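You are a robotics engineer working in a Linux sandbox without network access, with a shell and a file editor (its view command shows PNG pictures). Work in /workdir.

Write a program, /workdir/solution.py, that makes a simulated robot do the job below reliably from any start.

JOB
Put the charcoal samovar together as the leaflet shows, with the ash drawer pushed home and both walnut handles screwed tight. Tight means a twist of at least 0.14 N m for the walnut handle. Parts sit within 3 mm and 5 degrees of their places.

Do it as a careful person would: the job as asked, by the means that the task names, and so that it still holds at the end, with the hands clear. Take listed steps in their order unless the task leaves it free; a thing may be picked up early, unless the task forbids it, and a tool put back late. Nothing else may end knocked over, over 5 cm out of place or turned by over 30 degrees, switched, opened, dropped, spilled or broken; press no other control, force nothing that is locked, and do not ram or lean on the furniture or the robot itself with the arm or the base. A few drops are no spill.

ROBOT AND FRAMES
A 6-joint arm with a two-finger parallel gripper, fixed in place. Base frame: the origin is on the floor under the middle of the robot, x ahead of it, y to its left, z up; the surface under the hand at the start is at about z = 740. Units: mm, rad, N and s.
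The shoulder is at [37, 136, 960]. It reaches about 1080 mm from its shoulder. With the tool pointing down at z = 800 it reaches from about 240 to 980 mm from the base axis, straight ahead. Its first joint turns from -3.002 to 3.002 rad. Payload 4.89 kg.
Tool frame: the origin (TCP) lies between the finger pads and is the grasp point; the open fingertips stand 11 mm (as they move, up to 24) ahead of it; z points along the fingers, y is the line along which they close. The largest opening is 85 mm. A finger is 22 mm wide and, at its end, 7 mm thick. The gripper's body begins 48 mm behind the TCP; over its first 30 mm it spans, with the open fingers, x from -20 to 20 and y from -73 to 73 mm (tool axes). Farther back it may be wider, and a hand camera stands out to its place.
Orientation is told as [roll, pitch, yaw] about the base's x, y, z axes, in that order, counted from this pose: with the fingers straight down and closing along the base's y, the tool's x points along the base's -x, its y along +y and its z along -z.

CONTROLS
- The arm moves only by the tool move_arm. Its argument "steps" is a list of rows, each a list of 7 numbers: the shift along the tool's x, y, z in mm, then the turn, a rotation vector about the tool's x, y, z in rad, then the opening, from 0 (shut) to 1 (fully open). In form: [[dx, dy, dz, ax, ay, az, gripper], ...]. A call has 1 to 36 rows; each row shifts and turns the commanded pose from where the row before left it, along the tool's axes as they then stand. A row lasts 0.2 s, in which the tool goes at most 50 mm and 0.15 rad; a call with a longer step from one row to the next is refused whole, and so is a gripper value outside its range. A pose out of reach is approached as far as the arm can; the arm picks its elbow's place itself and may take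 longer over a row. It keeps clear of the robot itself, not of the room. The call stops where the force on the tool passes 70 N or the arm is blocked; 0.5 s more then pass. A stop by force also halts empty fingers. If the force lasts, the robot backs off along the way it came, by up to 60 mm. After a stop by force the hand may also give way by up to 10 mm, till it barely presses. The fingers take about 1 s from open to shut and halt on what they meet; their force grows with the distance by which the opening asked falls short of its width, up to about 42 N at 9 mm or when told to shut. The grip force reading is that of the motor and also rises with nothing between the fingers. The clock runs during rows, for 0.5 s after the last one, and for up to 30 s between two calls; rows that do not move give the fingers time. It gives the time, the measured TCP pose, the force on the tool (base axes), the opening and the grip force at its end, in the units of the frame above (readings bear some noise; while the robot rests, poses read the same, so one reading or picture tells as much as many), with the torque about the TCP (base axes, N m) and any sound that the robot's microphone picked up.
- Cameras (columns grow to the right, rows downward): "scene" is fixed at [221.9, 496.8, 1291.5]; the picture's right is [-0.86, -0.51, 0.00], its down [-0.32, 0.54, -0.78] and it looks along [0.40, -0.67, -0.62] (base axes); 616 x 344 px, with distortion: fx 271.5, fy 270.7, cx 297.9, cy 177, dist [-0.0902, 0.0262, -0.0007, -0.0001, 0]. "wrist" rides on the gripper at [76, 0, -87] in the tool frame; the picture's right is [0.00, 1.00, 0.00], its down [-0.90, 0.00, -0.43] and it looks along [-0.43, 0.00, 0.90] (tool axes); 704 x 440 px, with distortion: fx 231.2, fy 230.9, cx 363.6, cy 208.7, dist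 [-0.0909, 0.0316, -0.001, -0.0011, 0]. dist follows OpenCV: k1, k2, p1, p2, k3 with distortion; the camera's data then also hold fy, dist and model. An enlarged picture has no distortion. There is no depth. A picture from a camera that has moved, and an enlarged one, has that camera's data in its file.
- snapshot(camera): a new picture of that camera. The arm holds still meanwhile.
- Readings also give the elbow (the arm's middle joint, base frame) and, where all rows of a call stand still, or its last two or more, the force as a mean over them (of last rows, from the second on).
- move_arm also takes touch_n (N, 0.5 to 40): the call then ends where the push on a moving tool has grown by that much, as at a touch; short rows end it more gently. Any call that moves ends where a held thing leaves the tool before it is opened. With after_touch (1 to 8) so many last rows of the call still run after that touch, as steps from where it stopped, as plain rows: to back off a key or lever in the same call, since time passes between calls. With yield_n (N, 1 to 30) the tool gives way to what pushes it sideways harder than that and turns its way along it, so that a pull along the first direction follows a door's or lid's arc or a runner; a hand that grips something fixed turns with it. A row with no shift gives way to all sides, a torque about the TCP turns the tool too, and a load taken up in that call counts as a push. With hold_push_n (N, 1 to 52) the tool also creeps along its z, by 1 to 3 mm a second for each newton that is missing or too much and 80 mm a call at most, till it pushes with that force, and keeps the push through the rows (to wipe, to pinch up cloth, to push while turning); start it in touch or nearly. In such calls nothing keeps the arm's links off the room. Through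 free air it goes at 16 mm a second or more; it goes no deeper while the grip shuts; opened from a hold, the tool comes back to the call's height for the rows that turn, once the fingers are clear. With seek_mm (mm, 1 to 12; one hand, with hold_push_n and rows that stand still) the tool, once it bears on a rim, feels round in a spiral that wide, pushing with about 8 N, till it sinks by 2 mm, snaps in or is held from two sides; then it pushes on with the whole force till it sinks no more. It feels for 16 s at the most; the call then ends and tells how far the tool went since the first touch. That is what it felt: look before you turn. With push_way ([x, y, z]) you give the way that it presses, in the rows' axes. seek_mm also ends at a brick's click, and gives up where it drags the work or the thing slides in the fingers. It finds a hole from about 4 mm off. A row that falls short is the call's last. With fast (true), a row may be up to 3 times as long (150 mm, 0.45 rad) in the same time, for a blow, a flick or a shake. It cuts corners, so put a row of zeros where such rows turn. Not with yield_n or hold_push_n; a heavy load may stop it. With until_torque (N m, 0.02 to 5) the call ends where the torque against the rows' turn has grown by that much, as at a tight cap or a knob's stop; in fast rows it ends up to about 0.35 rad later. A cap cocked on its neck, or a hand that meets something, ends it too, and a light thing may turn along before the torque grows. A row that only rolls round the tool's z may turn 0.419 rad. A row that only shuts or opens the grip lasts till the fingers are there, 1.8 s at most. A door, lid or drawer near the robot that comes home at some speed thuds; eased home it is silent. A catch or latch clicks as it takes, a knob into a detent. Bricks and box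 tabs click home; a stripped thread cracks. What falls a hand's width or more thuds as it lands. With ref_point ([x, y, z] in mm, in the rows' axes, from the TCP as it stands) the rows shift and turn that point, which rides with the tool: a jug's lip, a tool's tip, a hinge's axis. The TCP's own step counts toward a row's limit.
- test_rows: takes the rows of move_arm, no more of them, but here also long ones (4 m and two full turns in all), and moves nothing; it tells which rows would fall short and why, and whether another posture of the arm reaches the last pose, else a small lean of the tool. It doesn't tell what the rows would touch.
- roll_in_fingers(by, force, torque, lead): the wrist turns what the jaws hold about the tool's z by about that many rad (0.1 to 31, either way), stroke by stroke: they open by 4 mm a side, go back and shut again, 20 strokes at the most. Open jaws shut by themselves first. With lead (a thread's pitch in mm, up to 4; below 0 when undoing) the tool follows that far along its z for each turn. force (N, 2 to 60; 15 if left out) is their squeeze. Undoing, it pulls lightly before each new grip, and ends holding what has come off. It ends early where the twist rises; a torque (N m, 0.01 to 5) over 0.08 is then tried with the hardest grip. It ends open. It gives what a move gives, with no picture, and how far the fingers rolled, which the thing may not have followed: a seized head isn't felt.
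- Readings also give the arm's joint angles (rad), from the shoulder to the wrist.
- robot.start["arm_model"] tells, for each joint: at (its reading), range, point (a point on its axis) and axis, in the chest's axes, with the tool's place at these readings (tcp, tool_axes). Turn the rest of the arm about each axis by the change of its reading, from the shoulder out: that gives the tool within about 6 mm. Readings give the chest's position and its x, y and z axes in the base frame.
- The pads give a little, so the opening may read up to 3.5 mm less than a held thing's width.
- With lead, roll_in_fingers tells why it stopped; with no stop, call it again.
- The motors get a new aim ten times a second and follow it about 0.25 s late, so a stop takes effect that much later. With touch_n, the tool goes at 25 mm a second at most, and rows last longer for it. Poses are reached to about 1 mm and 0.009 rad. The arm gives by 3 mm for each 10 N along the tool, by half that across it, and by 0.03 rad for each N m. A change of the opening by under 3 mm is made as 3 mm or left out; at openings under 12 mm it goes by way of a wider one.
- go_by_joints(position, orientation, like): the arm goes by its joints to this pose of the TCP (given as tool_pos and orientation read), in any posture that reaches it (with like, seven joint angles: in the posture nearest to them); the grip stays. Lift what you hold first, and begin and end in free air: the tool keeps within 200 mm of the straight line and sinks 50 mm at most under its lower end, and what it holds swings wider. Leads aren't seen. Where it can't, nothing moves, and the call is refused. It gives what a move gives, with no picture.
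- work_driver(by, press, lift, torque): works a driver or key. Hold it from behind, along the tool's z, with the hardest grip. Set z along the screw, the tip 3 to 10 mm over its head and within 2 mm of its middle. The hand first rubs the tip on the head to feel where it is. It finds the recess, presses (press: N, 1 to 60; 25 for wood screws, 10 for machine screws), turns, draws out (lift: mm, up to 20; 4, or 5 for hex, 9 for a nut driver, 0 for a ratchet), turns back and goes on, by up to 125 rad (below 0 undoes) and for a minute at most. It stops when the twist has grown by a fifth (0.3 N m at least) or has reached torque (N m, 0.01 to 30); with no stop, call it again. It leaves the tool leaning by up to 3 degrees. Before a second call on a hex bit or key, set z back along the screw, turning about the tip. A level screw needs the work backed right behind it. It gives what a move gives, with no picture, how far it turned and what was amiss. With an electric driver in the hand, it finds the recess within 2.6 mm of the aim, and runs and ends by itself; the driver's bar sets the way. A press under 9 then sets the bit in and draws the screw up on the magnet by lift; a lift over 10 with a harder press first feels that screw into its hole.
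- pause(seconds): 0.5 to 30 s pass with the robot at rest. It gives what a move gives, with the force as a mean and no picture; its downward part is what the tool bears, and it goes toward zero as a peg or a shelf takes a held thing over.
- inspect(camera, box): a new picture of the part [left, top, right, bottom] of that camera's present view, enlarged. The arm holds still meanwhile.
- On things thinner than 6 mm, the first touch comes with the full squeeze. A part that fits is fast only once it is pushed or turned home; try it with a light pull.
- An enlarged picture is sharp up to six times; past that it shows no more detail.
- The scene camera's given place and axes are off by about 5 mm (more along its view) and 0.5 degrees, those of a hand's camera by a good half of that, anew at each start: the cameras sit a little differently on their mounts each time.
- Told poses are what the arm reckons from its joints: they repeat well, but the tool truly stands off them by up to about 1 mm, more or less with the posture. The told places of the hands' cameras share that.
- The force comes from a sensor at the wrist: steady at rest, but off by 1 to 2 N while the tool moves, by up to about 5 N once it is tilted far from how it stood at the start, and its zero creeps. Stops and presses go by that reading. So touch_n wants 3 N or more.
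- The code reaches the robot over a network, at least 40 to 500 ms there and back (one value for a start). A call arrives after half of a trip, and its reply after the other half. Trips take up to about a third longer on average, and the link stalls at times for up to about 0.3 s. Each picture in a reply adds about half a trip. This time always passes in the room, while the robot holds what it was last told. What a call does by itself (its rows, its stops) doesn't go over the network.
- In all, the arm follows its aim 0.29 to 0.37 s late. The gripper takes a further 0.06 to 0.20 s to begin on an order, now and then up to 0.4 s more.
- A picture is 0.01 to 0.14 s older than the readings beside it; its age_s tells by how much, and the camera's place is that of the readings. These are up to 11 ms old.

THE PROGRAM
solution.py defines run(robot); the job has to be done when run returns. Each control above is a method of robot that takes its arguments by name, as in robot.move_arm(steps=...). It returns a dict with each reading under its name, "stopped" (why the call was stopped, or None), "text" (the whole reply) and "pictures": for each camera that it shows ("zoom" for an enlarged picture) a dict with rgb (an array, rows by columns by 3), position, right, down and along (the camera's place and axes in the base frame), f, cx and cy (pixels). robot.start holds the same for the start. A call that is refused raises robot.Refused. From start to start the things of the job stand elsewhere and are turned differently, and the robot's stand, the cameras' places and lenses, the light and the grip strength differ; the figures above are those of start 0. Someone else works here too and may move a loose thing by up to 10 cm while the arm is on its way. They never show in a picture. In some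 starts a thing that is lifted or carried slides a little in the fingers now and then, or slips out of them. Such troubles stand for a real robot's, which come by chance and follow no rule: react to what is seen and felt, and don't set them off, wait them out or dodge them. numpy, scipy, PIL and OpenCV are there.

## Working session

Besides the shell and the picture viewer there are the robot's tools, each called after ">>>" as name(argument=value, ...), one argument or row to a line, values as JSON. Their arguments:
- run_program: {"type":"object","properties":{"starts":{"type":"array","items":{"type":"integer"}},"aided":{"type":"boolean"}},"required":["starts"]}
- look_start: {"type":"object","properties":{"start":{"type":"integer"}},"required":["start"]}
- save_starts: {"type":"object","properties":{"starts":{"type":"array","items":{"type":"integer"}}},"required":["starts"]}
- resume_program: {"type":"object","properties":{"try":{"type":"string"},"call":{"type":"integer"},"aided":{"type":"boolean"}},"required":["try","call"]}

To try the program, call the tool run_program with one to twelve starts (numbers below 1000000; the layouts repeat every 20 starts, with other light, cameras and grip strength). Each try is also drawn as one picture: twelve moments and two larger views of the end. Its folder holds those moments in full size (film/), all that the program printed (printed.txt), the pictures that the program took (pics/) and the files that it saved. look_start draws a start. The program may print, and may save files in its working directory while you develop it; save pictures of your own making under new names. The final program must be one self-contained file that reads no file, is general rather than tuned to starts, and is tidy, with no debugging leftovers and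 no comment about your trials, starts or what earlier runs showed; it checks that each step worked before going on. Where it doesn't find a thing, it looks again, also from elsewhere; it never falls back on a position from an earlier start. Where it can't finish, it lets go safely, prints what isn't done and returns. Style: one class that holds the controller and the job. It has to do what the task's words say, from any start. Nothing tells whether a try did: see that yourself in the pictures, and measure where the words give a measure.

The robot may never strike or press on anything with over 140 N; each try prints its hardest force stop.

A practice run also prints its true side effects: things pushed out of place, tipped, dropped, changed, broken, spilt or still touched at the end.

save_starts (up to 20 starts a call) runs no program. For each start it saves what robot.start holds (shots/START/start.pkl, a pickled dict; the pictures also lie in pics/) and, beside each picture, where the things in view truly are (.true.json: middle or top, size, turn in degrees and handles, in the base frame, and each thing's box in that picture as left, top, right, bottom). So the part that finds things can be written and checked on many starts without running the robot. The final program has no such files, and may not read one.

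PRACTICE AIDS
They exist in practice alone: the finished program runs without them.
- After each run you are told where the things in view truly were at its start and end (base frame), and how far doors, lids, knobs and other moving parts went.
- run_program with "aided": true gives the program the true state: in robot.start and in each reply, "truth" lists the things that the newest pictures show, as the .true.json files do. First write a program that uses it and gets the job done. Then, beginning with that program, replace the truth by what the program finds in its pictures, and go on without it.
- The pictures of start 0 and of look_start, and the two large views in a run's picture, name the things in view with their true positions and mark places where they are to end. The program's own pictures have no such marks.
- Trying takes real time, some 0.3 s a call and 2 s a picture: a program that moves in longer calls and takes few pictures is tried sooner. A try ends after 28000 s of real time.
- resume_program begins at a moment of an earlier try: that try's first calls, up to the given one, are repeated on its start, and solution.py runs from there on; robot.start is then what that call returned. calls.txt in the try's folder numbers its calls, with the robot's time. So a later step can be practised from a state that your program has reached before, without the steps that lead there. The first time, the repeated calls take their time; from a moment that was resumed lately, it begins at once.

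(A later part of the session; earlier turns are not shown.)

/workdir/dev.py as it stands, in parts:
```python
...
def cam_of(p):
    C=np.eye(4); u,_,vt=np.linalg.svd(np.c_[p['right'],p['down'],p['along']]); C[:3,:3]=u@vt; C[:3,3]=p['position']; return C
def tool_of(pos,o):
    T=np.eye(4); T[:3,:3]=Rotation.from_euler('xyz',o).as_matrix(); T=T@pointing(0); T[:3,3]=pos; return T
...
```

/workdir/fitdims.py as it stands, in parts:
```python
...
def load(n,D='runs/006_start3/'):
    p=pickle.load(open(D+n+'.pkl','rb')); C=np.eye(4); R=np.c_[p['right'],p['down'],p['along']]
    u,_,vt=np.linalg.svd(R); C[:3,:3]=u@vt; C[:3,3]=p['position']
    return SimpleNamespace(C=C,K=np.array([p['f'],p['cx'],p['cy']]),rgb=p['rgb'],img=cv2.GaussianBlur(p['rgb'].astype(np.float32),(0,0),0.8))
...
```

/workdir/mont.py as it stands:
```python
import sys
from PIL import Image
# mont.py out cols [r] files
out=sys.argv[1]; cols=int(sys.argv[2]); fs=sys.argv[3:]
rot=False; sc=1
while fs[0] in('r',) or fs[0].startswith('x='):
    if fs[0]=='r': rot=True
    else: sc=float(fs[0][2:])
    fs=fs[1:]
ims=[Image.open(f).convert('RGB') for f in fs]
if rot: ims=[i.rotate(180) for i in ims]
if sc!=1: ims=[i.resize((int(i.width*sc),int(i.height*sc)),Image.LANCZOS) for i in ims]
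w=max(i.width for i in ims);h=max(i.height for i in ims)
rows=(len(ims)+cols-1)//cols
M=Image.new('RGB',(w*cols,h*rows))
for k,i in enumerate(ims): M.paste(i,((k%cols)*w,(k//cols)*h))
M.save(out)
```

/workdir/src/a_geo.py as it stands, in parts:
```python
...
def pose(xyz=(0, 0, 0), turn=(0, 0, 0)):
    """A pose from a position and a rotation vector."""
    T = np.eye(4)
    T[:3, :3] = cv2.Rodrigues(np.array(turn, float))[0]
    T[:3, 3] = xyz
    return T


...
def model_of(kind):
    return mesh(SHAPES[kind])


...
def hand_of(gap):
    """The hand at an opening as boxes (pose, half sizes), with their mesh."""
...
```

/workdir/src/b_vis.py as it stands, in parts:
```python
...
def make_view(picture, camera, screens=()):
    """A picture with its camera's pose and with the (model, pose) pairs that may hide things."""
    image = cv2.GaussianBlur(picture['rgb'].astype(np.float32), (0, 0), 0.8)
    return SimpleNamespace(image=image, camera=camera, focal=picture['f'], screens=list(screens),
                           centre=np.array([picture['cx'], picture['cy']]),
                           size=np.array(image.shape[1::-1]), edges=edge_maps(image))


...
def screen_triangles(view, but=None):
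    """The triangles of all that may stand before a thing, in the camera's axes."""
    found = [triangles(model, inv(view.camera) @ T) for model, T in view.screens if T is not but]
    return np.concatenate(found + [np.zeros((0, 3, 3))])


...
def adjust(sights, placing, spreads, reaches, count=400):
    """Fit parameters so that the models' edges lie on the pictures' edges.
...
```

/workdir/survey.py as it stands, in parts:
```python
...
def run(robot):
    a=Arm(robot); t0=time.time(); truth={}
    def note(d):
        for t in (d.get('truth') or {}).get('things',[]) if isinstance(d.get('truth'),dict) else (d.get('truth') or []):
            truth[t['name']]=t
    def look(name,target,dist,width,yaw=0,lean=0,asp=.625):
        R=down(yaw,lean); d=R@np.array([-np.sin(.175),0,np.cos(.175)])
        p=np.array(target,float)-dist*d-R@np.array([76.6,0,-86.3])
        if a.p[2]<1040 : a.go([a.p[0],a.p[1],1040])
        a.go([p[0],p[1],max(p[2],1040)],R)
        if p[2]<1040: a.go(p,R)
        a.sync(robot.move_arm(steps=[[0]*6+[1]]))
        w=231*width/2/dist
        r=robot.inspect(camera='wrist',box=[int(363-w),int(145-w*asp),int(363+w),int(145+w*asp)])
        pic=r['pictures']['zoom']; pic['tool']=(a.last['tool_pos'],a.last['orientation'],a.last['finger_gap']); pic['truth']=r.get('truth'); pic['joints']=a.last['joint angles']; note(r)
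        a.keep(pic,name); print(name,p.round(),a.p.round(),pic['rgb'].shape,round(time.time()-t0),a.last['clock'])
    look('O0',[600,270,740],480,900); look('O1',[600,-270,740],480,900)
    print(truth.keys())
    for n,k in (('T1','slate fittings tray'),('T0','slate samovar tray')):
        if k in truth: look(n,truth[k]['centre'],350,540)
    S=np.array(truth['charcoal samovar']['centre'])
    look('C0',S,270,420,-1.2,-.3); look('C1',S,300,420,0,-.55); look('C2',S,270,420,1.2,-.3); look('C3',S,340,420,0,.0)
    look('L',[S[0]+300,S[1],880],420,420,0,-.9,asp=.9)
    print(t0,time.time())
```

View /workdir/m.png

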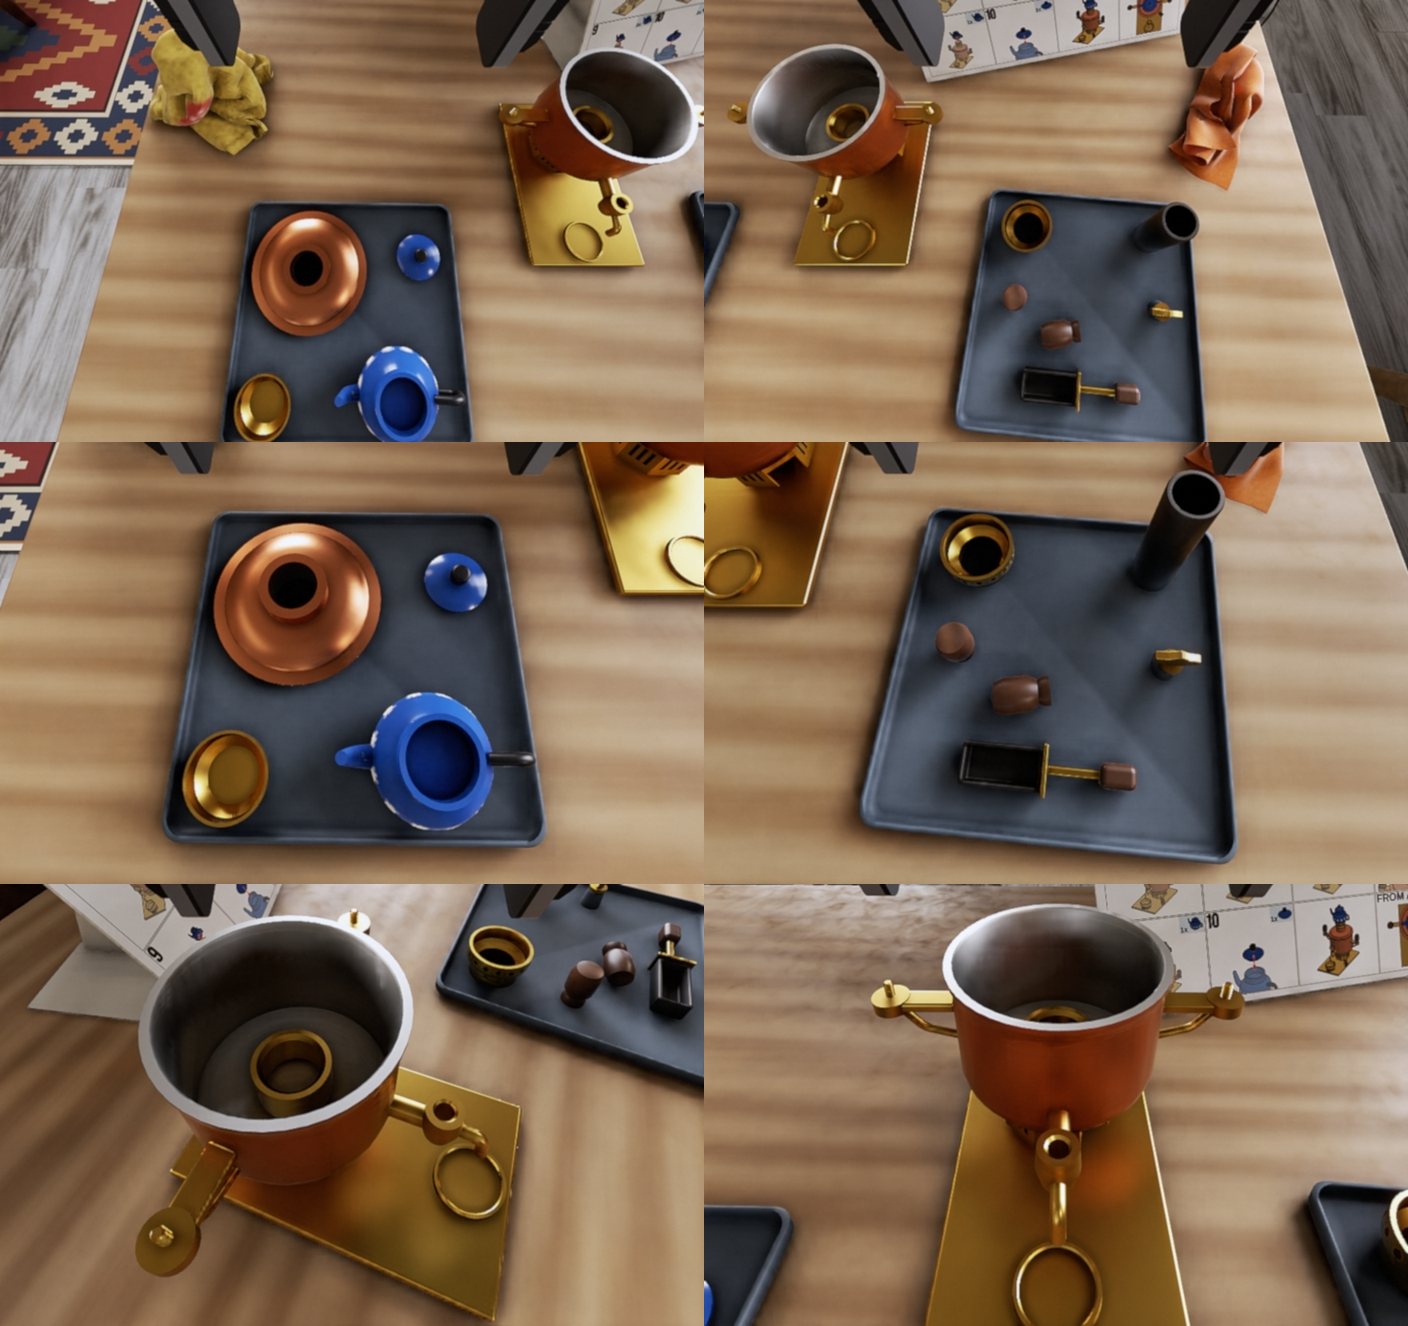

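View /workdir/m2.png

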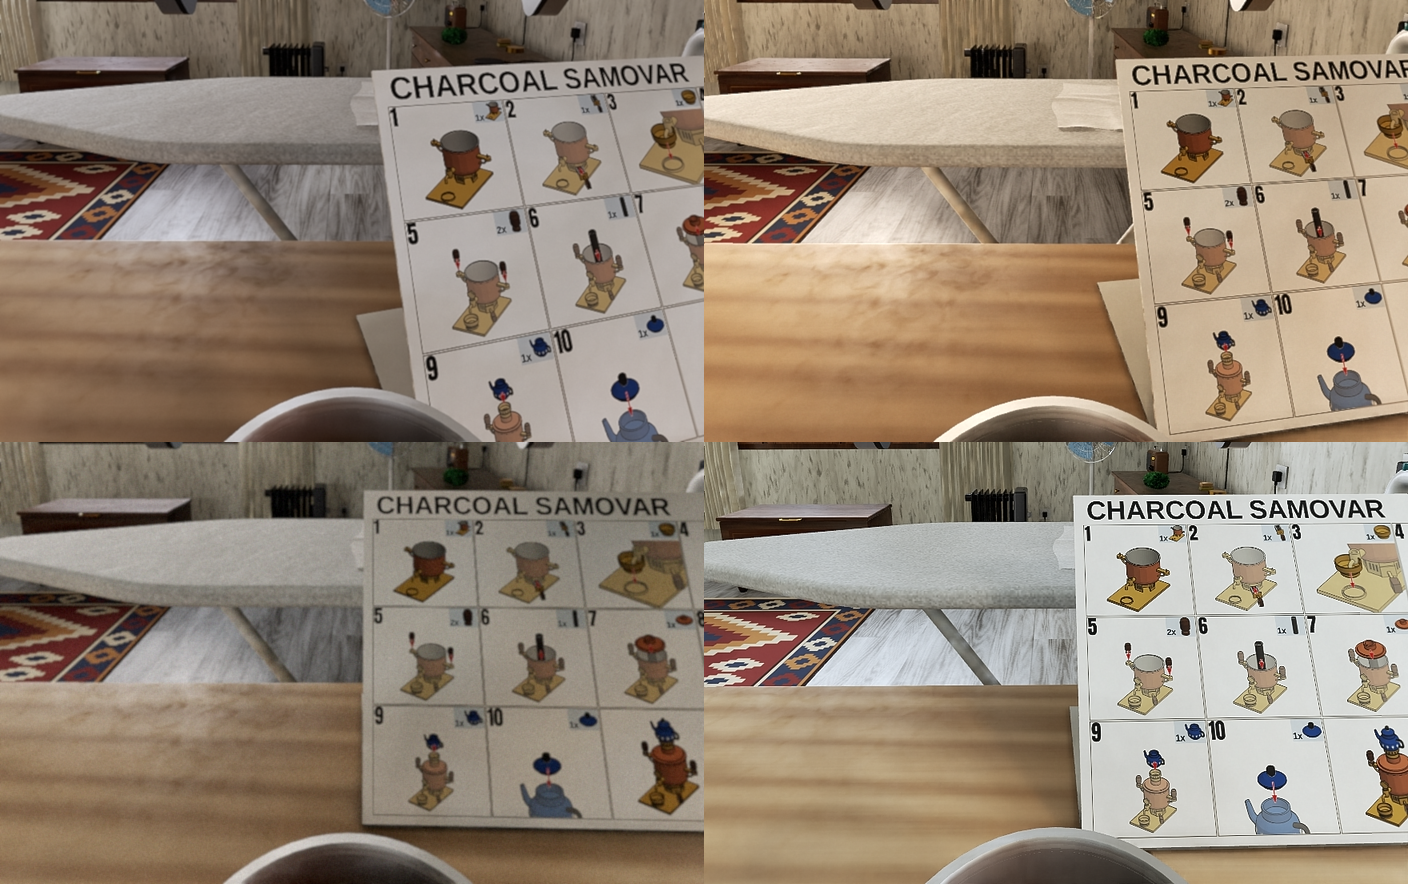

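```bash
cd /workdir; sed -i 's/look(.O0.,\[600,270,740\],480,900); look(.O1.,\[600,-270,740\],480,900)/look("O0",[520,250,740],500,940); look("O1",[520,-250,740],500,940)/; /look(.L.,/d; /print(truth.keys())/d; s/; print(name,p.round().*$//; s/print(t0,time.time())/print(round(t0),round(time.time()-t0))/' survey.py; sed -i "s/    S=np.array(truth\['charcoal samovar'\]\['centre'\])/    if 'charcoal samovar' not in truth: look('O2',[650,0,740],480,900)\n&/" survey.py; tail -12 survey.py; cp survey.py solution.py
```

```text
        a.sync(robot.move_arm(steps=[[0]*6+[1]]))
        w=231*width/2/dist
        r=robot.inspect(camera='wrist',box=[int(363-w),int(145-w*asp),int(363+w),int(145+w*asp)])
        pic=r['pictures']['zoom']; pic['tool']=(a.last['tool_pos'],a.last['orientation'],a.last['finger_gap']); pic['truth']=r.get('truth'); pic['joints']=a.last['joint angles']; note(r)
        a.keep(pic,name)
    look("O0",[520,250,740],500,940); look("O1",[520,-250,740],500,940)
    for n,k in (('T1','slate fittings tray'),('T0','slate samovar tray')):
        if k in truth: look(n,truth[k]['centre'],350,540)
    if 'charcoal samovar' not in truth: look('O2',[650,0,740],480,900)
    S=np.array(truth['charcoal samovar']['centre'])
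    look('C0',S,270,420,-1.2,-.3); look('C1',S,300,420,0,-.55); look('C2',S,270,420,1.2,-.3); look('C3',S,340,420,0,.0)
    print(round(t0),round(time.time()-t0))
```

>>> run_program(
  starts=[21,24,26,27,28,29,30,31,33,34,36,37],
  aided=true,
)

```text
start 21: the program ran to its end; ended at 41 s after 34 calls; force stops 0; side effects: none; picture: runs/012_start21/film.png
truly, at the start (base frame, mm): ash drawer middle [370.0, -259.0, 756.0], turned -90.0 degrees; drip bowl middle [360.0, 399.0, 758.0], turned -90.0 degrees; fire pipe middle [530.0, -335.0, 811.0], turned -90.0 degrees; tank lid middle [488.0, 362.0, 765.0], turned -90.0 degrees; pierced crown middle [528.0, -185.0, 761.0], turned -90.0 degrees; enamel teapot middle [372.0, 262.0, 778.0], turned -90.0 degrees; enamel teapot lid middle [504.0, 229.0, 759.0], turned -90.0 degrees; tap key middle [450.0, -345.0, 772.0], turned -90.0 degrees; walnut handle middle [450.0, -180.0, 766.0], turned 90.0 degrees; walnut handle middle [419.0, -250.0, 757.0], turned -168.0 degrees; charcoal samovar middle [600.0, 30.0, 815.0], turned -90.0 degrees; slate samovar tray middle [444.0, 314.0, 747.0], turned -90.0 degrees
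truly, at the end (base frame, mm): ash drawer middle [370.0, -259.0, 756.0], turned -90.0 degrees; drip bowl middle [360.0, 399.0, 758.0], turned -90.0 degrees; fire pipe middle [530.0, -335.0, 811.0], turned -90.0 degrees; tank lid middle [488.0, 362.0, 765.0], turned -90.0 degrees; pierced crown middle [528.0, -185.0, 761.0], turned -90.0 degrees; enamel teapot middle [372.0, 262.0, 778.0], turned -90.0 degrees; enamel teapot lid middle [504.0, 229.0, 759.0], turned -90.0 degrees; tap key middle [450.0, -345.0, 772.0], turned -90.0 degrees; walnut handle middle [450.0, -180.0, 766.0], turned 90.0 degrees; walnut handle middle [419.0, -250.0, 757.0], turned -168.0 degrees; charcoal samovar middle [600.0, 30.0, 815.0], turned -90.0 degrees
1798182355 56

start 24: the program ran to its end; ended at 43 s after 29 calls; force stops 0; side effects: none; picture: runs/012_start24/film.png
truly, at the start (base frame, mm): ash drawer middle [570.0, -409.0, 756.0], turned -90.0 degrees; drip bowl middle [564.0, 259.0, 758.0], turned -87.0 degrees; fire pipe middle [730.0, -485.0, 811.0], turned -90.0 degrees; tank lid middle [695.0, 229.0, 765.0], turned -87.0 degrees; pierced crown middle [728.0, -335.0, 761.0], turned -90.0 degrees; enamel teapot middle [585.0, 123.0, 778.0], turned -87.0 degrees; enamel teapot lid middle [718.0, 97.0, 759.0], turned -87.0 degrees; tap key middle [650.0, -495.0, 772.0], turned -90.0 degrees; walnut handle middle [650.0, -330.0, 766.0], turned 90.0 degrees; walnut handle middle [705.0, -434.0, 757.0], turned 24.0 degrees; slate fittings tray middle [650.0, -410.0, 752.0], turned -90.0 degrees
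truly, at the end (base frame, mm): ash drawer middle [570.0, -409.0, 756.0], turned -90.0 degrees; drip bowl middle [564.0, 259.0, 758.0], turned -87.0 degrees; fire pipe middle [730.0, -485.0, 811.0], turned -90.0 degrees; tank lid middle [695.0, 229.0, 765.0], turned -87.0 degrees; pierced crown middle [728.0, -335.0, 761.0], turned -90.0 degrees; enamel teapot middle [585.0, 123.0, 778.0], turned -87.0 degrees; enamel teapot lid middle [718.0, 97.0, 759.0], turned -87.0 degrees; tap key middle [650.0, -495.0, 772.0], turned -90.0 degrees; walnut handle middle [650.0, -330.0, 766.0], turned 90.0 degrees; walnut handle middle [705.0, -434.0, 757.0], turned 24.0 degrees; charcoal samovar middle [801.0, -120.0, 815.0], turned -90.0 degrees; samovar leaflet middle [1127.0, -337.0, 873.0], turned -96.0 degrees
1798182401 61

start 26: the program ran to its end; ended at 47 s after 34 calls; force stops 0; side effects: none; picture: runs/012_start26/film.png
truly, at the start (base frame, mm): ash drawer middle [407.0, -353.0, 756.0], turned -92.0 degrees; drip bowl middle [411.0, 299.0, 758.0], turned -89.0 degrees; fire pipe middle [565.0, -433.0, 811.0], turned -92.0 degrees; tank lid middle [541.0, 265.0, 765.0], turned -89.0 degrees; pierced crown middle [567.0, -283.0, 761.0], turned -92.0 degrees; enamel teapot middle [427.0, 162.0, 778.0], turned -89.0 degrees; enamel teapot lid middle [560.0, 132.0, 759.0], turned -89.0 degrees; tap key middle [484.0, -441.0, 772.0], turned -92.0 degrees; walnut handle middle [489.0, -276.0, 766.0], turned 88.0 degrees; walnut handle middle [490.0, -380.0, 757.0], turned 98.0 degrees; slate fittings tray middle [487.0, -356.0, 752.0], turned -92.0 degrees
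truly, at the end (base frame, mm): ash drawer middle [407.0, -353.0, 756.0], turned -92.0 degrees; drip bowl middle [411.0, 299.0, 758.0], turned -89.0 degrees; fire pipe middle [565.0, -433.0, 811.0], turned -92.0 degrees; tank lid middle [541.0, 265.0, 765.0], turned -89.0 degrees; pierced crown middle [567.0, -283.0, 761.0], turned -92.0 degrees; enamel teapot middle [427.0, 162.0, 778.0], turned -89.0 degrees; enamel teapot lid middle [560.0, 132.0, 759.0], turned -89.0 degrees; tap key middle [484.0, -441.0, 772.0], turned -92.0 degrees; walnut handle middle [489.0, -276.0, 766.0], turned 88.0 degrees; walnut handle middle [490.0, -380.0, 757.0], turned 98.0 degrees; charcoal samovar middle [651.0, -70.0, 815.0], turned -90.0 degrees; samovar leaflet middle [968.0, -299.0, 873.0], turned -86.0 degrees
1798182353 70

start 27: the program ran to its end; ended at 43 s after 34 calls; force stops 0; side effects: none; picture: runs/012_start27/film.png
truly, at the start (base frame, mm): ash drawer middle [470.0, -409.0, 756.0], turned -90.0 degrees; drip bowl middle [480.0, 257.0, 758.0], turned -95.0 degrees; fire pipe middle [630.0, -485.0, 811.0], turned -90.0 degrees; tank lid middle [605.0, 209.0, 765.0], turned -95.0 degrees; pierced crown middle [640.0, -395.0, 761.0], turned -176.0 degrees; enamel teapot middle [481.0, 119.0, 778.0], turned -95.0 degrees; enamel teapot lid middle [610.0, 75.0, 759.0], turned -95.0 degrees; tap key middle [550.0, -495.0, 772.0], turned -90.0 degrees; walnut handle middle [550.0, -330.0, 766.0], turned 90.0 degrees; walnut handle middle [536.0, -439.0, 757.0], turned -89.0 degrees; slate samovar tray middle [557.0, 165.0, 747.0], turned -95.0 degrees; yellow t-shirt middle [835.0, 384.0, 775.0], its own corners (two of the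 hem, then the upper outer ends) [[856.0, 294.0, 754.0], [869.0, 379.0, 742.0], [907.0, 454.0, 741.0], [745.0, 345.0, 744.0]], the middle of its top edge [794.0, 470.0, 744.0], 22% lying open; charcoal samovar middle [701.0, -120.0, 815.0], turned -90.0 degrees
truly, at the end (base frame, mm): ash drawer middle [470.0, -409.0, 756.0], turned -90.0 degrees; drip bowl middle [480.0, 257.0, 758.0], turned -95.0 degrees; fire pipe middle [630.0, -485.0, 811.0], turned -90.0 degrees; tank lid middle [605.0, 209.0, 765.0], turned -95.0 degrees; pierced crown middle [640.0, -395.0, 761.0], turned -176.0 degrees; enamel teapot middle [481.0, 119.0, 778.0], turned -95.0 degrees; enamel teapot lid middle [610.0, 75.0, 759.0], turned -95.0 degrees; tap key middle [550.0, -495.0, 772.0], turned -90.0 degrees; walnut handle middle [550.0, -330.0, 766.0], turned 90.0 degrees; walnut handle middle [536.0, -439.0, 757.0], turned -89.0 degrees; charcoal samovar middle [701.0, -120.0, 815.0], turned -90.0 degrees; samovar leaflet middle [1041.0, -321.0, 873.0], turned -90.0 degrees
1798182353 63

start 28: the program ran to its end; ended at 43 s after 34 calls; force stops 0; side effects: none; picture: runs/012_start28/film.png
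truly, at the start (base frame, mm): ash drawer middle [414.0, -405.0, 756.0], turned -92.0 degrees; drip bowl middle [413.0, 246.0, 758.0], turned -90.0 degrees; fire pipe middle [571.0, -486.0, 811.0], turned -92.0 degrees; tank lid middle [542.0, 210.0, 765.0], turned -90.0 degrees; pierced crown middle [574.0, -336.0, 761.0], turned -92.0 degrees; enamel teapot middle [427.0, 109.0, 778.0], turned -90.0 degrees; enamel teapot lid middle [559.0, 77.0, 759.0], turned -90.0 degrees; tap key middle [491.0, -493.0, 772.0], turned -92.0 degrees; walnut handle middle [497.0, -329.0, 766.0], turned 88.0 degrees; walnut handle middle [553.0, -406.0, 757.0], turned 108.0 degrees; charcoal samovar middle [651.0, -120.0, 815.0], turned -90.0 degrees; slate fittings tray middle [494.0, -408.0, 752.0], turned -92.0 degrees
truly, at the end (base frame, mm): ash drawer middle [414.0, -405.0, 756.0], turned -92.0 degrees; drip bowl middle [413.0, 246.0, 758.0], turned -90.0 degrees; fire pipe middle [571.0, -486.0, 811.0], turned -92.0 degrees; tank lid middle [542.0, 210.0, 765.0], turned -90.0 degrees; pierced crown middle [574.0, -336.0, 761.0], turned -92.0 degrees; enamel teapot middle [427.0, 109.0, 778.0], turned -90.0 degrees; enamel teapot lid middle [559.0, 77.0, 759.0], turned -90.0 degrees; tap key middle [491.0, -493.0, 772.0], turned -92.0 degrees; walnut handle middle [497.0, -329.0, 766.0], turned 88.0 degrees; walnut handle middle [553.0, -406.0, 757.0], turned 108.0 degrees; charcoal samovar middle [651.0, -120.0, 815.0], turned -90.0 degrees
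1798182354 63

start 29: the program ran to its end; ended at 45 s after 34 calls; force stops 0; side effects: none; picture: runs/012_start29/film.png
truly, at the start (base frame, mm): ash drawer middle [428.0, -301.0, 756.0], turned -91.0 degrees; drip bowl middle [393.0, 338.0, 758.0], turned -82.0 degrees; fire pipe middle [587.0, -380.0, 811.0], turned -91.0 degrees; tank lid middle [526.0, 319.0, 765.0], turned -82.0 degrees; pierced crown middle [590.0, -265.0, 761.0], turned 85.0 degrees; enamel teapot middle [425.0, 204.0, 778.0], turned -82.0 degrees; enamel teapot lid middle [560.0, 189.0, 759.0], turned -82.0 degrees; tap key middle [507.0, -389.0, 772.0], turned -91.0 degrees; walnut handle middle [510.0, -224.0, 766.0], turned 89.0 degrees; walnut handle middle [470.0, -318.0, 757.0], turned -1.0 degrees; slate samovar tray middle [489.0, 265.0, 747.0], turned -82.0 degrees; charcoal samovar middle [651.0, -20.0, 815.0], turned -90.0 degrees
truly, at the end (base frame, mm): ash drawer middle [428.0, -301.0, 756.0], turned -91.0 degrees; drip bowl middle [393.0, 338.0, 758.0], turned -82.0 degrees; fire pipe middle [587.0, -380.0, 811.0], turned -91.0 degrees; tank lid middle [526.0, 319.0, 765.0], turned -82.0 degrees; pierced crown middle [590.0, -265.0, 761.0], turned 85.0 degrees; enamel teapot middle [425.0, 204.0, 778.0], turned -82.0 degrees; enamel teapot lid middle [560.0, 189.0, 759.0], turned -82.0 degrees; tap key middle [507.0, -389.0, 772.0], turned -91.0 degrees; walnut handle middle [510.0, -224.0, 766.0], turned 89.0 degrees; walnut handle middle [470.0, -318.0, 757.0], turned -1.0 degrees; charcoal samovar middle [651.0, -20.0, 815.0], turned -90.0 degrees
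1798182400 65

start 30: the program ran to its end; ended at 55 s after 34 calls; force stops 0; side effects: none; picture: runs/012_start30/film.png
truly, at the start (base frame, mm): ash drawer middle [570.0, -359.0, 756.0], turned -90.0 degrees; drip bowl middle [545.0, 319.0, 758.0], turned -91.0 degrees; fire pipe middle [730.0, -435.0, 811.0], turned -90.0 degrees; tank lid middle [673.0, 279.0, 765.0], turned -91.0 degrees; pierced crown middle [728.0, -285.0, 761.0], turned -90.0 degrees; enamel teapot middle [555.0, 182.0, 778.0], turned -91.0 degrees; enamel teapot lid middle [686.0, 146.0, 759.0], turned -91.0 degrees; tap key middle [650.0, -445.0, 772.0], turned -90.0 degrees; walnut handle middle [650.0, -280.0, 766.0], turned 90.0 degrees; walnut handle middle [692.0, -381.0, 757.0], turned 110.0 degrees
truly, at the end (base frame, mm): ash drawer middle [570.0, -359.0, 756.0], turned -90.0 degrees; drip bowl middle [545.0, 319.0, 758.0], turned -91.0 degrees; fire pipe middle [730.0, -435.0, 811.0], turned -90.0 degrees; tank lid middle [673.0, 279.0, 765.0], turned -91.0 degrees; pierced crown middle [728.0, -285.0, 761.0], turned -90.0 degrees; enamel teapot middle [555.0, 182.0, 778.0], turned -91.0 degrees; enamel teapot lid middle [686.0, 146.0, 759.0], turned -91.0 degrees; tap key middle [650.0, -445.0, 772.0], turned -90.0 degrees; walnut handle middle [650.0, -280.0, 766.0], turned 90.0 degrees; walnut handle middle [692.0, -381.0, 757.0], turned 110.0 degrees; charcoal samovar middle [801.0, -70.0, 815.0], turned -90.0 degrees; samovar leaflet middle [1111.0, -283.0, 873.0], turned -89.0 degrees
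1798182448 68

start 31: the program ran to its end; ended at 45 s after 34 calls; force stops 0; side effects: none; picture: runs/012_start31/film.png
truly, at the start (base frame, mm): ash drawer middle [529.0, -306.0, 756.0], turned -91.0 degrees; drip bowl middle [505.0, 363.0, 758.0], turned -89.0 degrees; fire pipe middle [687.0, -386.0, 811.0], turned -91.0 degrees; tank lid middle [635.0, 328.0, 765.0], turned -89.0 degrees; pierced crown middle [689.0, -236.0, 761.0], turned -91.0 degrees; enamel teapot middle [520.0, 226.0, 778.0], turned -89.0 degrees; enamel teapot lid middle [653.0, 196.0, 759.0], turned -89.0 degrees; tap key middle [607.0, -394.0, 772.0], turned -91.0 degrees; walnut handle middle [611.0, -229.0, 766.0], turned 89.0 degrees; walnut handle middle [655.0, -302.0, 757.0], turned -170.0 degrees
truly, at the end (base frame, mm): ash drawer middle [529.0, -306.0, 756.0], turned -91.0 degrees; drip bowl middle [505.0, 363.0, 758.0], turned -89.0 degrees; fire pipe middle [687.0, -386.0, 811.0], turned -91.0 degrees; tank lid middle [635.0, 328.0, 765.0], turned -89.0 degrees; pierced crown middle [689.0, -236.0, 761.0], turned -91.0 degrees; enamel teapot middle [520.0, 226.0, 778.0], turned -89.0 degrees; enamel teapot lid middle [653.0, 196.0, 759.0], turned -89.0 degrees; tap key middle [607.0, -394.0, 772.0], turned -91.0 degrees; walnut handle middle [611.0, -229.0, 766.0], turned 89.0 degrees; walnut handle middle [655.0, -302.0, 757.0], turned -170.0 degrees; charcoal samovar middle [751.0, -20.0, 815.0], turned -90.0 degrees; samovar leaflet middle [1048.0, -236.0, 873.0], turned -80.0 degrees
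1798182450 62

start 33: the program ran to its end; ended at 43 s after 34 calls; force stops 0; side effects: none; picture: runs/012_start33/film.png
truly, at the start (base frame, mm): ash drawer middle [404.0, -249.0, 756.0], turned -94.0 degrees; drip bowl middle [424.0, 387.0, 758.0], turned -79.0 degrees; fire pipe middle [559.0, -335.0, 811.0], turned -94.0 degrees; tank lid middle [558.0, 377.0, 765.0], turned -79.0 degrees; pierced crown middle [566.0, -186.0, 761.0], turned -94.0 degrees; enamel teapot middle [464.0, 255.0, 778.0], turned -79.0 degrees; enamel teapot lid middle [600.0, 250.0, 759.0], turned -79.0 degrees; tap key middle [478.0, -340.0, 772.0], turned -94.0 degrees; walnut handle middle [489.0, -176.0, 766.0], turned 86.0 degrees; walnut handle middle [482.0, -225.0, 757.0], turned -38.0 degrees; slate fittings tray middle [483.0, -256.0, 752.0], turned -94.0 degrees; charcoal samovar middle [650.0, 30.0, 815.0], turned -90.0 degrees
truly, at the end (base frame, mm): ash drawer middle [404.0, -249.0, 756.0], turned -94.0 degrees; drip bowl middle [424.0, 387.0, 758.0], turned -79.0 degrees; fire pipe middle [559.0, -335.0, 811.0], turned -94.0 degrees; tank lid middle [558.0, 377.0, 765.0], turned -79.0 degrees; pierced crown middle [566.0, -186.0, 761.0], turned -94.0 degrees; enamel teapot middle [464.0, 255.0, 778.0], turned -79.0 degrees; enamel teapot lid middle [600.0, 250.0, 759.0], turned -79.0 degrees; tap key middle [478.0, -340.0, 772.0], turned -94.0 degrees; walnut handle middle [489.0, -176.0, 766.0], turned 86.0 degrees; walnut handle middle [482.0, -225.0, 757.0], turned -38.0 degrees; charcoal samovar middle [650.0, 30.0, 815.0], turned -90.0 degrees; samovar leaflet middle [949.0, -224.0, 873.0], turned -87.0 degrees
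1798182395 58

start 34: the program ran to its end; ended at 43 s after 34 calls; force stops 0; side effects: none; picture: runs/012_start34/film.png
truly, at the start (base frame, mm): ash drawer middle [398.0, -257.0, 756.0], turned -89.0 degrees; drip bowl middle [408.0, 406.0, 758.0], turned -86.0 degrees; fire pipe middle [560.0, -331.0, 811.0], turned -89.0 degrees; tank lid middle [539.0, 379.0, 765.0], turned -86.0 degrees; pierced crown middle [555.0, -181.0, 761.0], turned -89.0 degrees; enamel teapot middle [431.0, 270.0, 778.0], turned -86.0 degrees; enamel teapot lid middle [566.0, 247.0, 759.0], turned -86.0 degrees; tap key middle [480.0, -342.0, 772.0], turned -89.0 degrees; walnut handle middle [477.0, -177.0, 766.0], turned 91.0 degrees; walnut handle middle [514.0, -257.0, 757.0], turned -123.0 degrees; slate fittings tray middle [478.0, -257.0, 752.0], turned -89.0 degrees
truly, at the end (base frame, mm): ash drawer middle [398.0, -257.0, 756.0], turned -89.0 degrees; drip bowl middle [408.0, 406.0, 758.0], turned -86.0 degrees; fire pipe middle [560.0, -331.0, 811.0], turned -89.0 degrees; tank lid middle [539.0, 379.0, 765.0], turned -86.0 degrees; pierced crown middle [555.0, -181.0, 761.0], turned -89.0 degrees; enamel teapot middle [431.0, 270.0, 778.0], turned -86.0 degrees; enamel teapot lid middle [566.0, 247.0, 759.0], turned -86.0 degrees; tap key middle [480.0, -342.0, 772.0], turned -89.0 degrees; walnut handle middle [477.0, -177.0, 766.0], turned 91.0 degrees; walnut handle middle [514.0, -257.0, 757.0], turned -123.0 degrees; charcoal samovar middle [650.0, 30.0, 815.0], turned -90.0 degrees; samovar leaflet middle [941.0, -230.0, 873.0], turned -89.0 degrees
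1798182442 50

start 36: the program ran to its end; ended at 57 s after 34 calls; force stops 0; side effects: none; picture: runs/012_start36/film.png
truly, at the start (base frame, mm): ash drawer middle [420.0, -259.0, 756.0], turned -90.0 degrees; drip bowl middle [426.0, 416.0, 758.0], turned -96.0 degrees; fire pipe middle [580.0, -335.0, 811.0], turned -90.0 degrees; tank lid middle [551.0, 366.0, 765.0], turned -96.0 degrees; pierced crown middle [578.0, -185.0, 761.0], turned -90.0 degrees; enamel teapot middle [425.0, 278.0, 778.0], turned -96.0 degrees; enamel teapot lid middle [553.0, 232.0, 759.0], turned -96.0 degrees; tap key middle [500.0, -345.0, 772.0], turned -90.0 degrees; walnut handle middle [500.0, -180.0, 766.0], turned 90.0 degrees; walnut handle middle [487.0, -229.0, 757.0], turned -70.0 degrees; slate fittings tray middle [500.0, -260.0, 752.0], turned -90.0 degrees
truly, at the end (base frame, mm): ash drawer middle [420.0, -259.0, 756.0], turned -90.0 degrees; drip bowl middle [426.0, 416.0, 758.0], turned -96.0 degrees; fire pipe middle [580.0, -335.0, 811.0], turned -90.0 degrees; tank lid middle [551.0, 366.0, 765.0], turned -96.0 degrees; pierced crown middle [578.0, -185.0, 761.0], turned -90.0 degrees; enamel teapot middle [425.0, 278.0, 778.0], turned -96.0 degrees; enamel teapot lid middle [553.0, 232.0, 759.0], turned -96.0 degrees; tap key middle [500.0, -345.0, 772.0], turned -90.0 degrees; walnut handle middle [500.0, -180.0, 766.0], turned 90.0 degrees; walnut handle middle [487.0, -229.0, 757.0], turned -70.0 degrees; charcoal samovar middle [650.0, 30.0, 815.0], turned -90.0 degrees
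1798182451 63

start 37: the program ran to its end; ended at 41 s after 29 calls; force stops 0; side effects: none; picture: runs/012_start37/film.png
truly, at the start (base frame, mm): ash drawer middle [570.0, -409.0, 756.0], turned -90.0 degrees; drip bowl middle [554.0, 257.0, 758.0], turned -92.0 degrees; fire pipe middle [730.0, -485.0, 811.0], turned -90.0 degrees; tank lid middle [682.0, 215.0, 765.0], turned -92.0 degrees; pierced crown middle [732.0, -406.0, 761.0], turned 73.0 degrees; enamel teapot middle [562.0, 119.0, 778.0], turned -92.0 degrees; enamel teapot lid middle [692.0, 81.0, 759.0], turned -92.0 degrees; tap key middle [650.0, -495.0, 772.0], turned -90.0 degrees; walnut handle middle [650.0, -330.0, 766.0], turned 90.0 degrees; walnut handle middle [650.0, -405.0, 766.0], turned 90.0 degrees
truly, at the end (base frame, mm): ash drawer middle [570.0, -409.0, 756.0], turned -90.0 degrees; drip bowl middle [554.0, 257.0, 758.0], turned -92.0 degrees; fire pipe middle [730.0, -485.0, 811.0], turned -90.0 degrees; tank lid middle [682.0, 215.0, 765.0], turned -92.0 degrees; pierced crown middle [732.0, -406.0, 761.0], turned 73.0 degrees; enamel teapot middle [562.0, 119.0, 778.0], turned -92.0 degrees; enamel teapot lid middle [692.0, 81.0, 759.0], turned -92.0 degrees; tap key middle [650.0, -495.0, 772.0], turned -90.0 degrees; walnut handle middle [650.0, -330.0, 766.0], turned 90.0 degrees; walnut handle middle [650.0, -405.0, 766.0], turned 90.0 degrees; charcoal samovar middle [801.0, -120.0, 815.0], turned -90.0 degrees; samovar leaflet middle [1117.0, -322.0, 873.0], turned -84.0 degrees
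1798182402 58
```

```bash
cd /workdir; ls runs/01[12]_*/T1.png | wc -l; python mont.py m.png 4 r x=0.55 runs/01[12]_*/O1.png; python - <<'EOF'
import pickle,glob
for f in sorted(glob.glob('/workdir/runs/01[12]_*/O1.pkl')):
    p=pickle.load(open(f,'rb')); t=p['truth']
    print(f[-18:],[(x['tilt'],x['yaw']) for x in t if x['name']=='walnut handle'], round(p['f'],1))
print(t[0])
EOF
```

```text
14
011_start20/O1.pkl [(0, 85.0), (90, -83.0)] 352.3
011_start22/O1.pkl [(0, 90.0), (90, 94.0)] 352.3
011_start25/O1.pkl [(0, 90.0), (90, -69.0)] 352.3
011_start32/O1.pkl [(0, 89.0), (0, 89.0)] 352.3
012_start21/O1.pkl [(0, 90.0), (90, -168.0)] 350.7
012_start24/O1.pkl [(0, 90.0), (90, 24.0)] 350.7
012_start26/O1.pkl [(0, 88.0), (90, 98.0)] 350.7
012_start27/O1.pkl [(0, 90.0), (90, -89.0)] 350.7
012_start28/O1.pkl [(0, 88.0), (90, 108.0)] 350.7
012_start29/O1.pkl [(0, 89.0), (90, -1.0)] 350.7
012_start30/O1.pkl [(0, 90.0), (90, 110.0)] 350.7
012_start31/O1.pkl [(0, 89.0), (90, -170.0)] 350.7
012_start33/O1.pkl [(0, 86.0), (90, -38.0)] 350.7
012_start34/O1.pkl [(0, 91.0), (90, -123.0)] 350.7
012_start36/O1.pkl [(0, 90.0), (90, -70.0)] 350.7
012_start37/O1.pkl [(0, 90.0), (0, 90.0)] 350.7
{'name': 'ash drawer', 'centre': [570.0, -409.0, 756.0], 'size': [124.0, 33.0, 24.0], 'yaw': -90.0, 'tilt': 0, 'foot_top_z': [744.0, 768.0]}
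```

View /workdir/m.png

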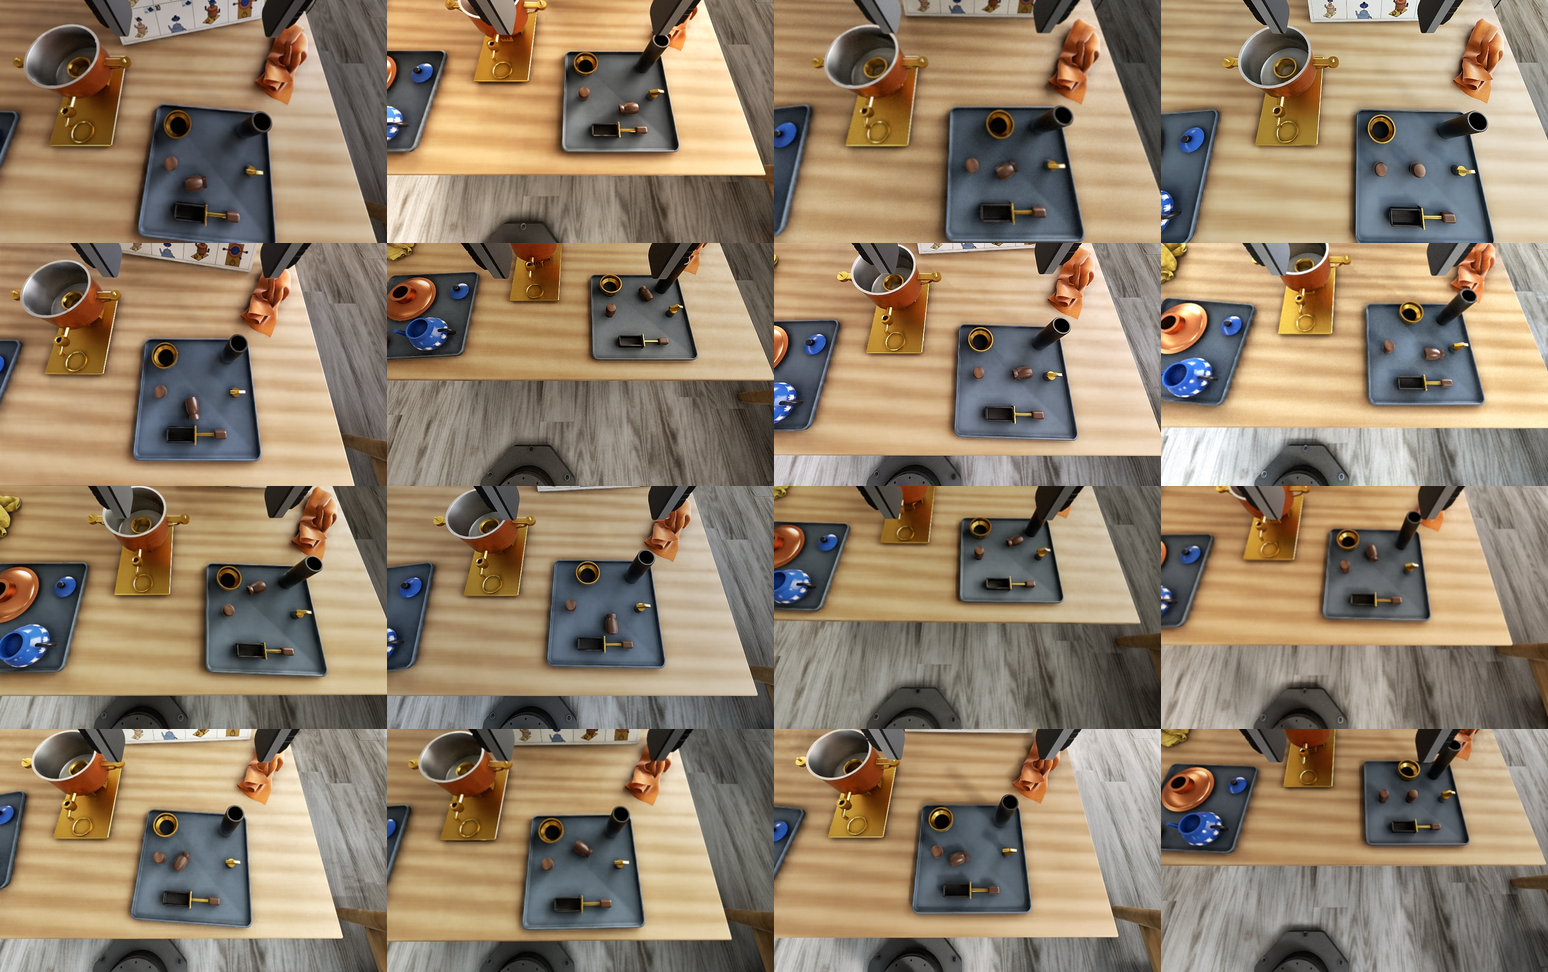

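```bash
cd /workdir; cat >> dev.py <<'EOF'
RUNS=sorted(glob.glob('/workdir/runs/01[12]_*'))
def load(r,n):
    f=f'{r}/{n}.pkl'
    return pickle.load(open(f,'rb')) if os.path.exists(f) else None
def truth_of(r):
    out={}
    for f in sorted(glob.glob(r+'/*.pkl')):
        p=pickle.load(open(f,'rb'))
        for t in (p.get('truth') or []) if isinstance(p,dict) else []: out[(t['name'],tuple(t['centre']))]=t
    return list(out.values())
def view_of(p,H=np.eye(4)):
    T=tool_of(*p['tool'][:2]); return make_view(p,cam_of(p)@H,[(hand_of(min(85,round(p['tool'][2]))).in_view,T)])
def calib(views,A,model=None):
    m=model or model_of('samovar'); n=len(views)
    def placing(x):
        H=pose(x[:3],x[3:6]); P=A@pose(x[6:9],(0,0,x[9]))
        return [inv(v.camera@H@pose(j[:3],j[3:]))@P for v,j in zip(views,x[10:].reshape(-1,6))]
    x=adjust([(v,m,screen_triangles(v)) for v in views],placing,[3]*3+[.006]*3+[10,10,1.5,.05]+([.4]*3+[.0007]*3)*n,[8,4,2,1.5,1,1,1],count=700)
    return pose(x[:3],x[3:6]),A@pose(x[6:9],(0,0,x[9])),x
EOF
cat > t2.py <<'EOF'
from dev import *
import time
res={}
for r in RUNS:
    t=[t for t in truth_of(r) if t['name']=='charcoal samovar'][0]; A=pose([t['centre'][0]+42,t['centre'][1],740])
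    vs=[view_of(load(r,f'C{k}')) for k in range(4)]; t0=time.time()
    H,P,x=calib(vs,A); res[r]=(H,P,x)
    print(r[-7:],x[:3].round(1),(x[3:6]*1000).round(1),x[6:9].round(1),round(x[9]*1000,1),'jit',np.abs(x[10:].reshape(-1,6)[:,:3]).max().round(2),round(time.time()-t0,1))
pickle.dump(res,open('cal.pkl','wb'))
EOF
python t2.py
```

```text
start20 [ 3.   1.3 -2.3] [ 1.5 -3.9 -1.1] [ 0.  -0.6 -1.1] -2.4 jit 0.19 0.5
start22 [2.8 1.6 1. ] [ 2.2 -4.5 -1.4] [ 0.  -0.1 -0.4] 0.7 jit 0.23 0.3
start25 [ 0.   0.2 -1. ] [-0.5  0.7 -1.4] [-0.7 -0.  -0.6] -0.3 jit 0.18 0.4
start32 [ 0.3 -0.6 -4.1] [-1.9 -3.3  1.1] [-0.3 -0.8 -0.5] 0.2 jit 0.26 0.4
start21 [-1.1  2.7  4.6] [ 5.3 -1.6 -0. ] [ 1.2 -0.3 -0.3] -3.6 jit 0.51 0.4
start24 [0.4 2.6 3.4] [ 1.9 -0.2  1.1] [-0.4  0.2 -0. ] -1.6 jit 0.24 0.4
start26 [0.2 0.4 2.9] [ 2.7 -1.  -0.4] [ 0.2  0.7 -0.1] -2.1 jit 0.27 0.3
start27 [2.1 2.3 3.6] [ 6.3  0.8 -0.3] [0.5 0.1 0.3] -0.1 jit 0.23 0.4
start28 [ 4.2 -0.4 -0.4] [ 3.2 -2.8  0.9] [-0.1  0.8 -0.4] 2.1 jit 0.28 0.3
start29 [ 2.6  0.2 -3.1] [2.3 0.6 4.8] [ 0.7 -0.2 -0.2] -3.4 jit 0.22 0.3
start30 [1.2 0.5 0. ] [-2.3 -0.5 -6.6] [-0.5  0.  -0. ] -4.2 jit 0.38 0.3
start31 [-1.2  0.5  0.1] [-2.2 -3.8 -0.8] [0.2 0.3 0.3] 0.4 jit 0.27 0.3
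start33 [-1.3 -0.2 -2.9] [-0.5 -3.4  2.4] [ 1.2  0.5 -0.4] -2.2 jit 0.29 0.3
start34 [ 1.  -0.9 -0.4] [-5.5 -4.5 -0.3] [-0.   0.1 -0.7] 2.3 jit 0.45 0.3
start36 [ 2.7 -0.4 -1.3] [ 7.5 -2.4  4.2] [0.9 0.5 0.3] 1.9 jit 0.23 0.3
start37 [-1.8 -0.6 -3.2] [-2.  -1.2  0.2] [-0.1 -1.   0.2] -2.5 jit 0.39 0.3
```

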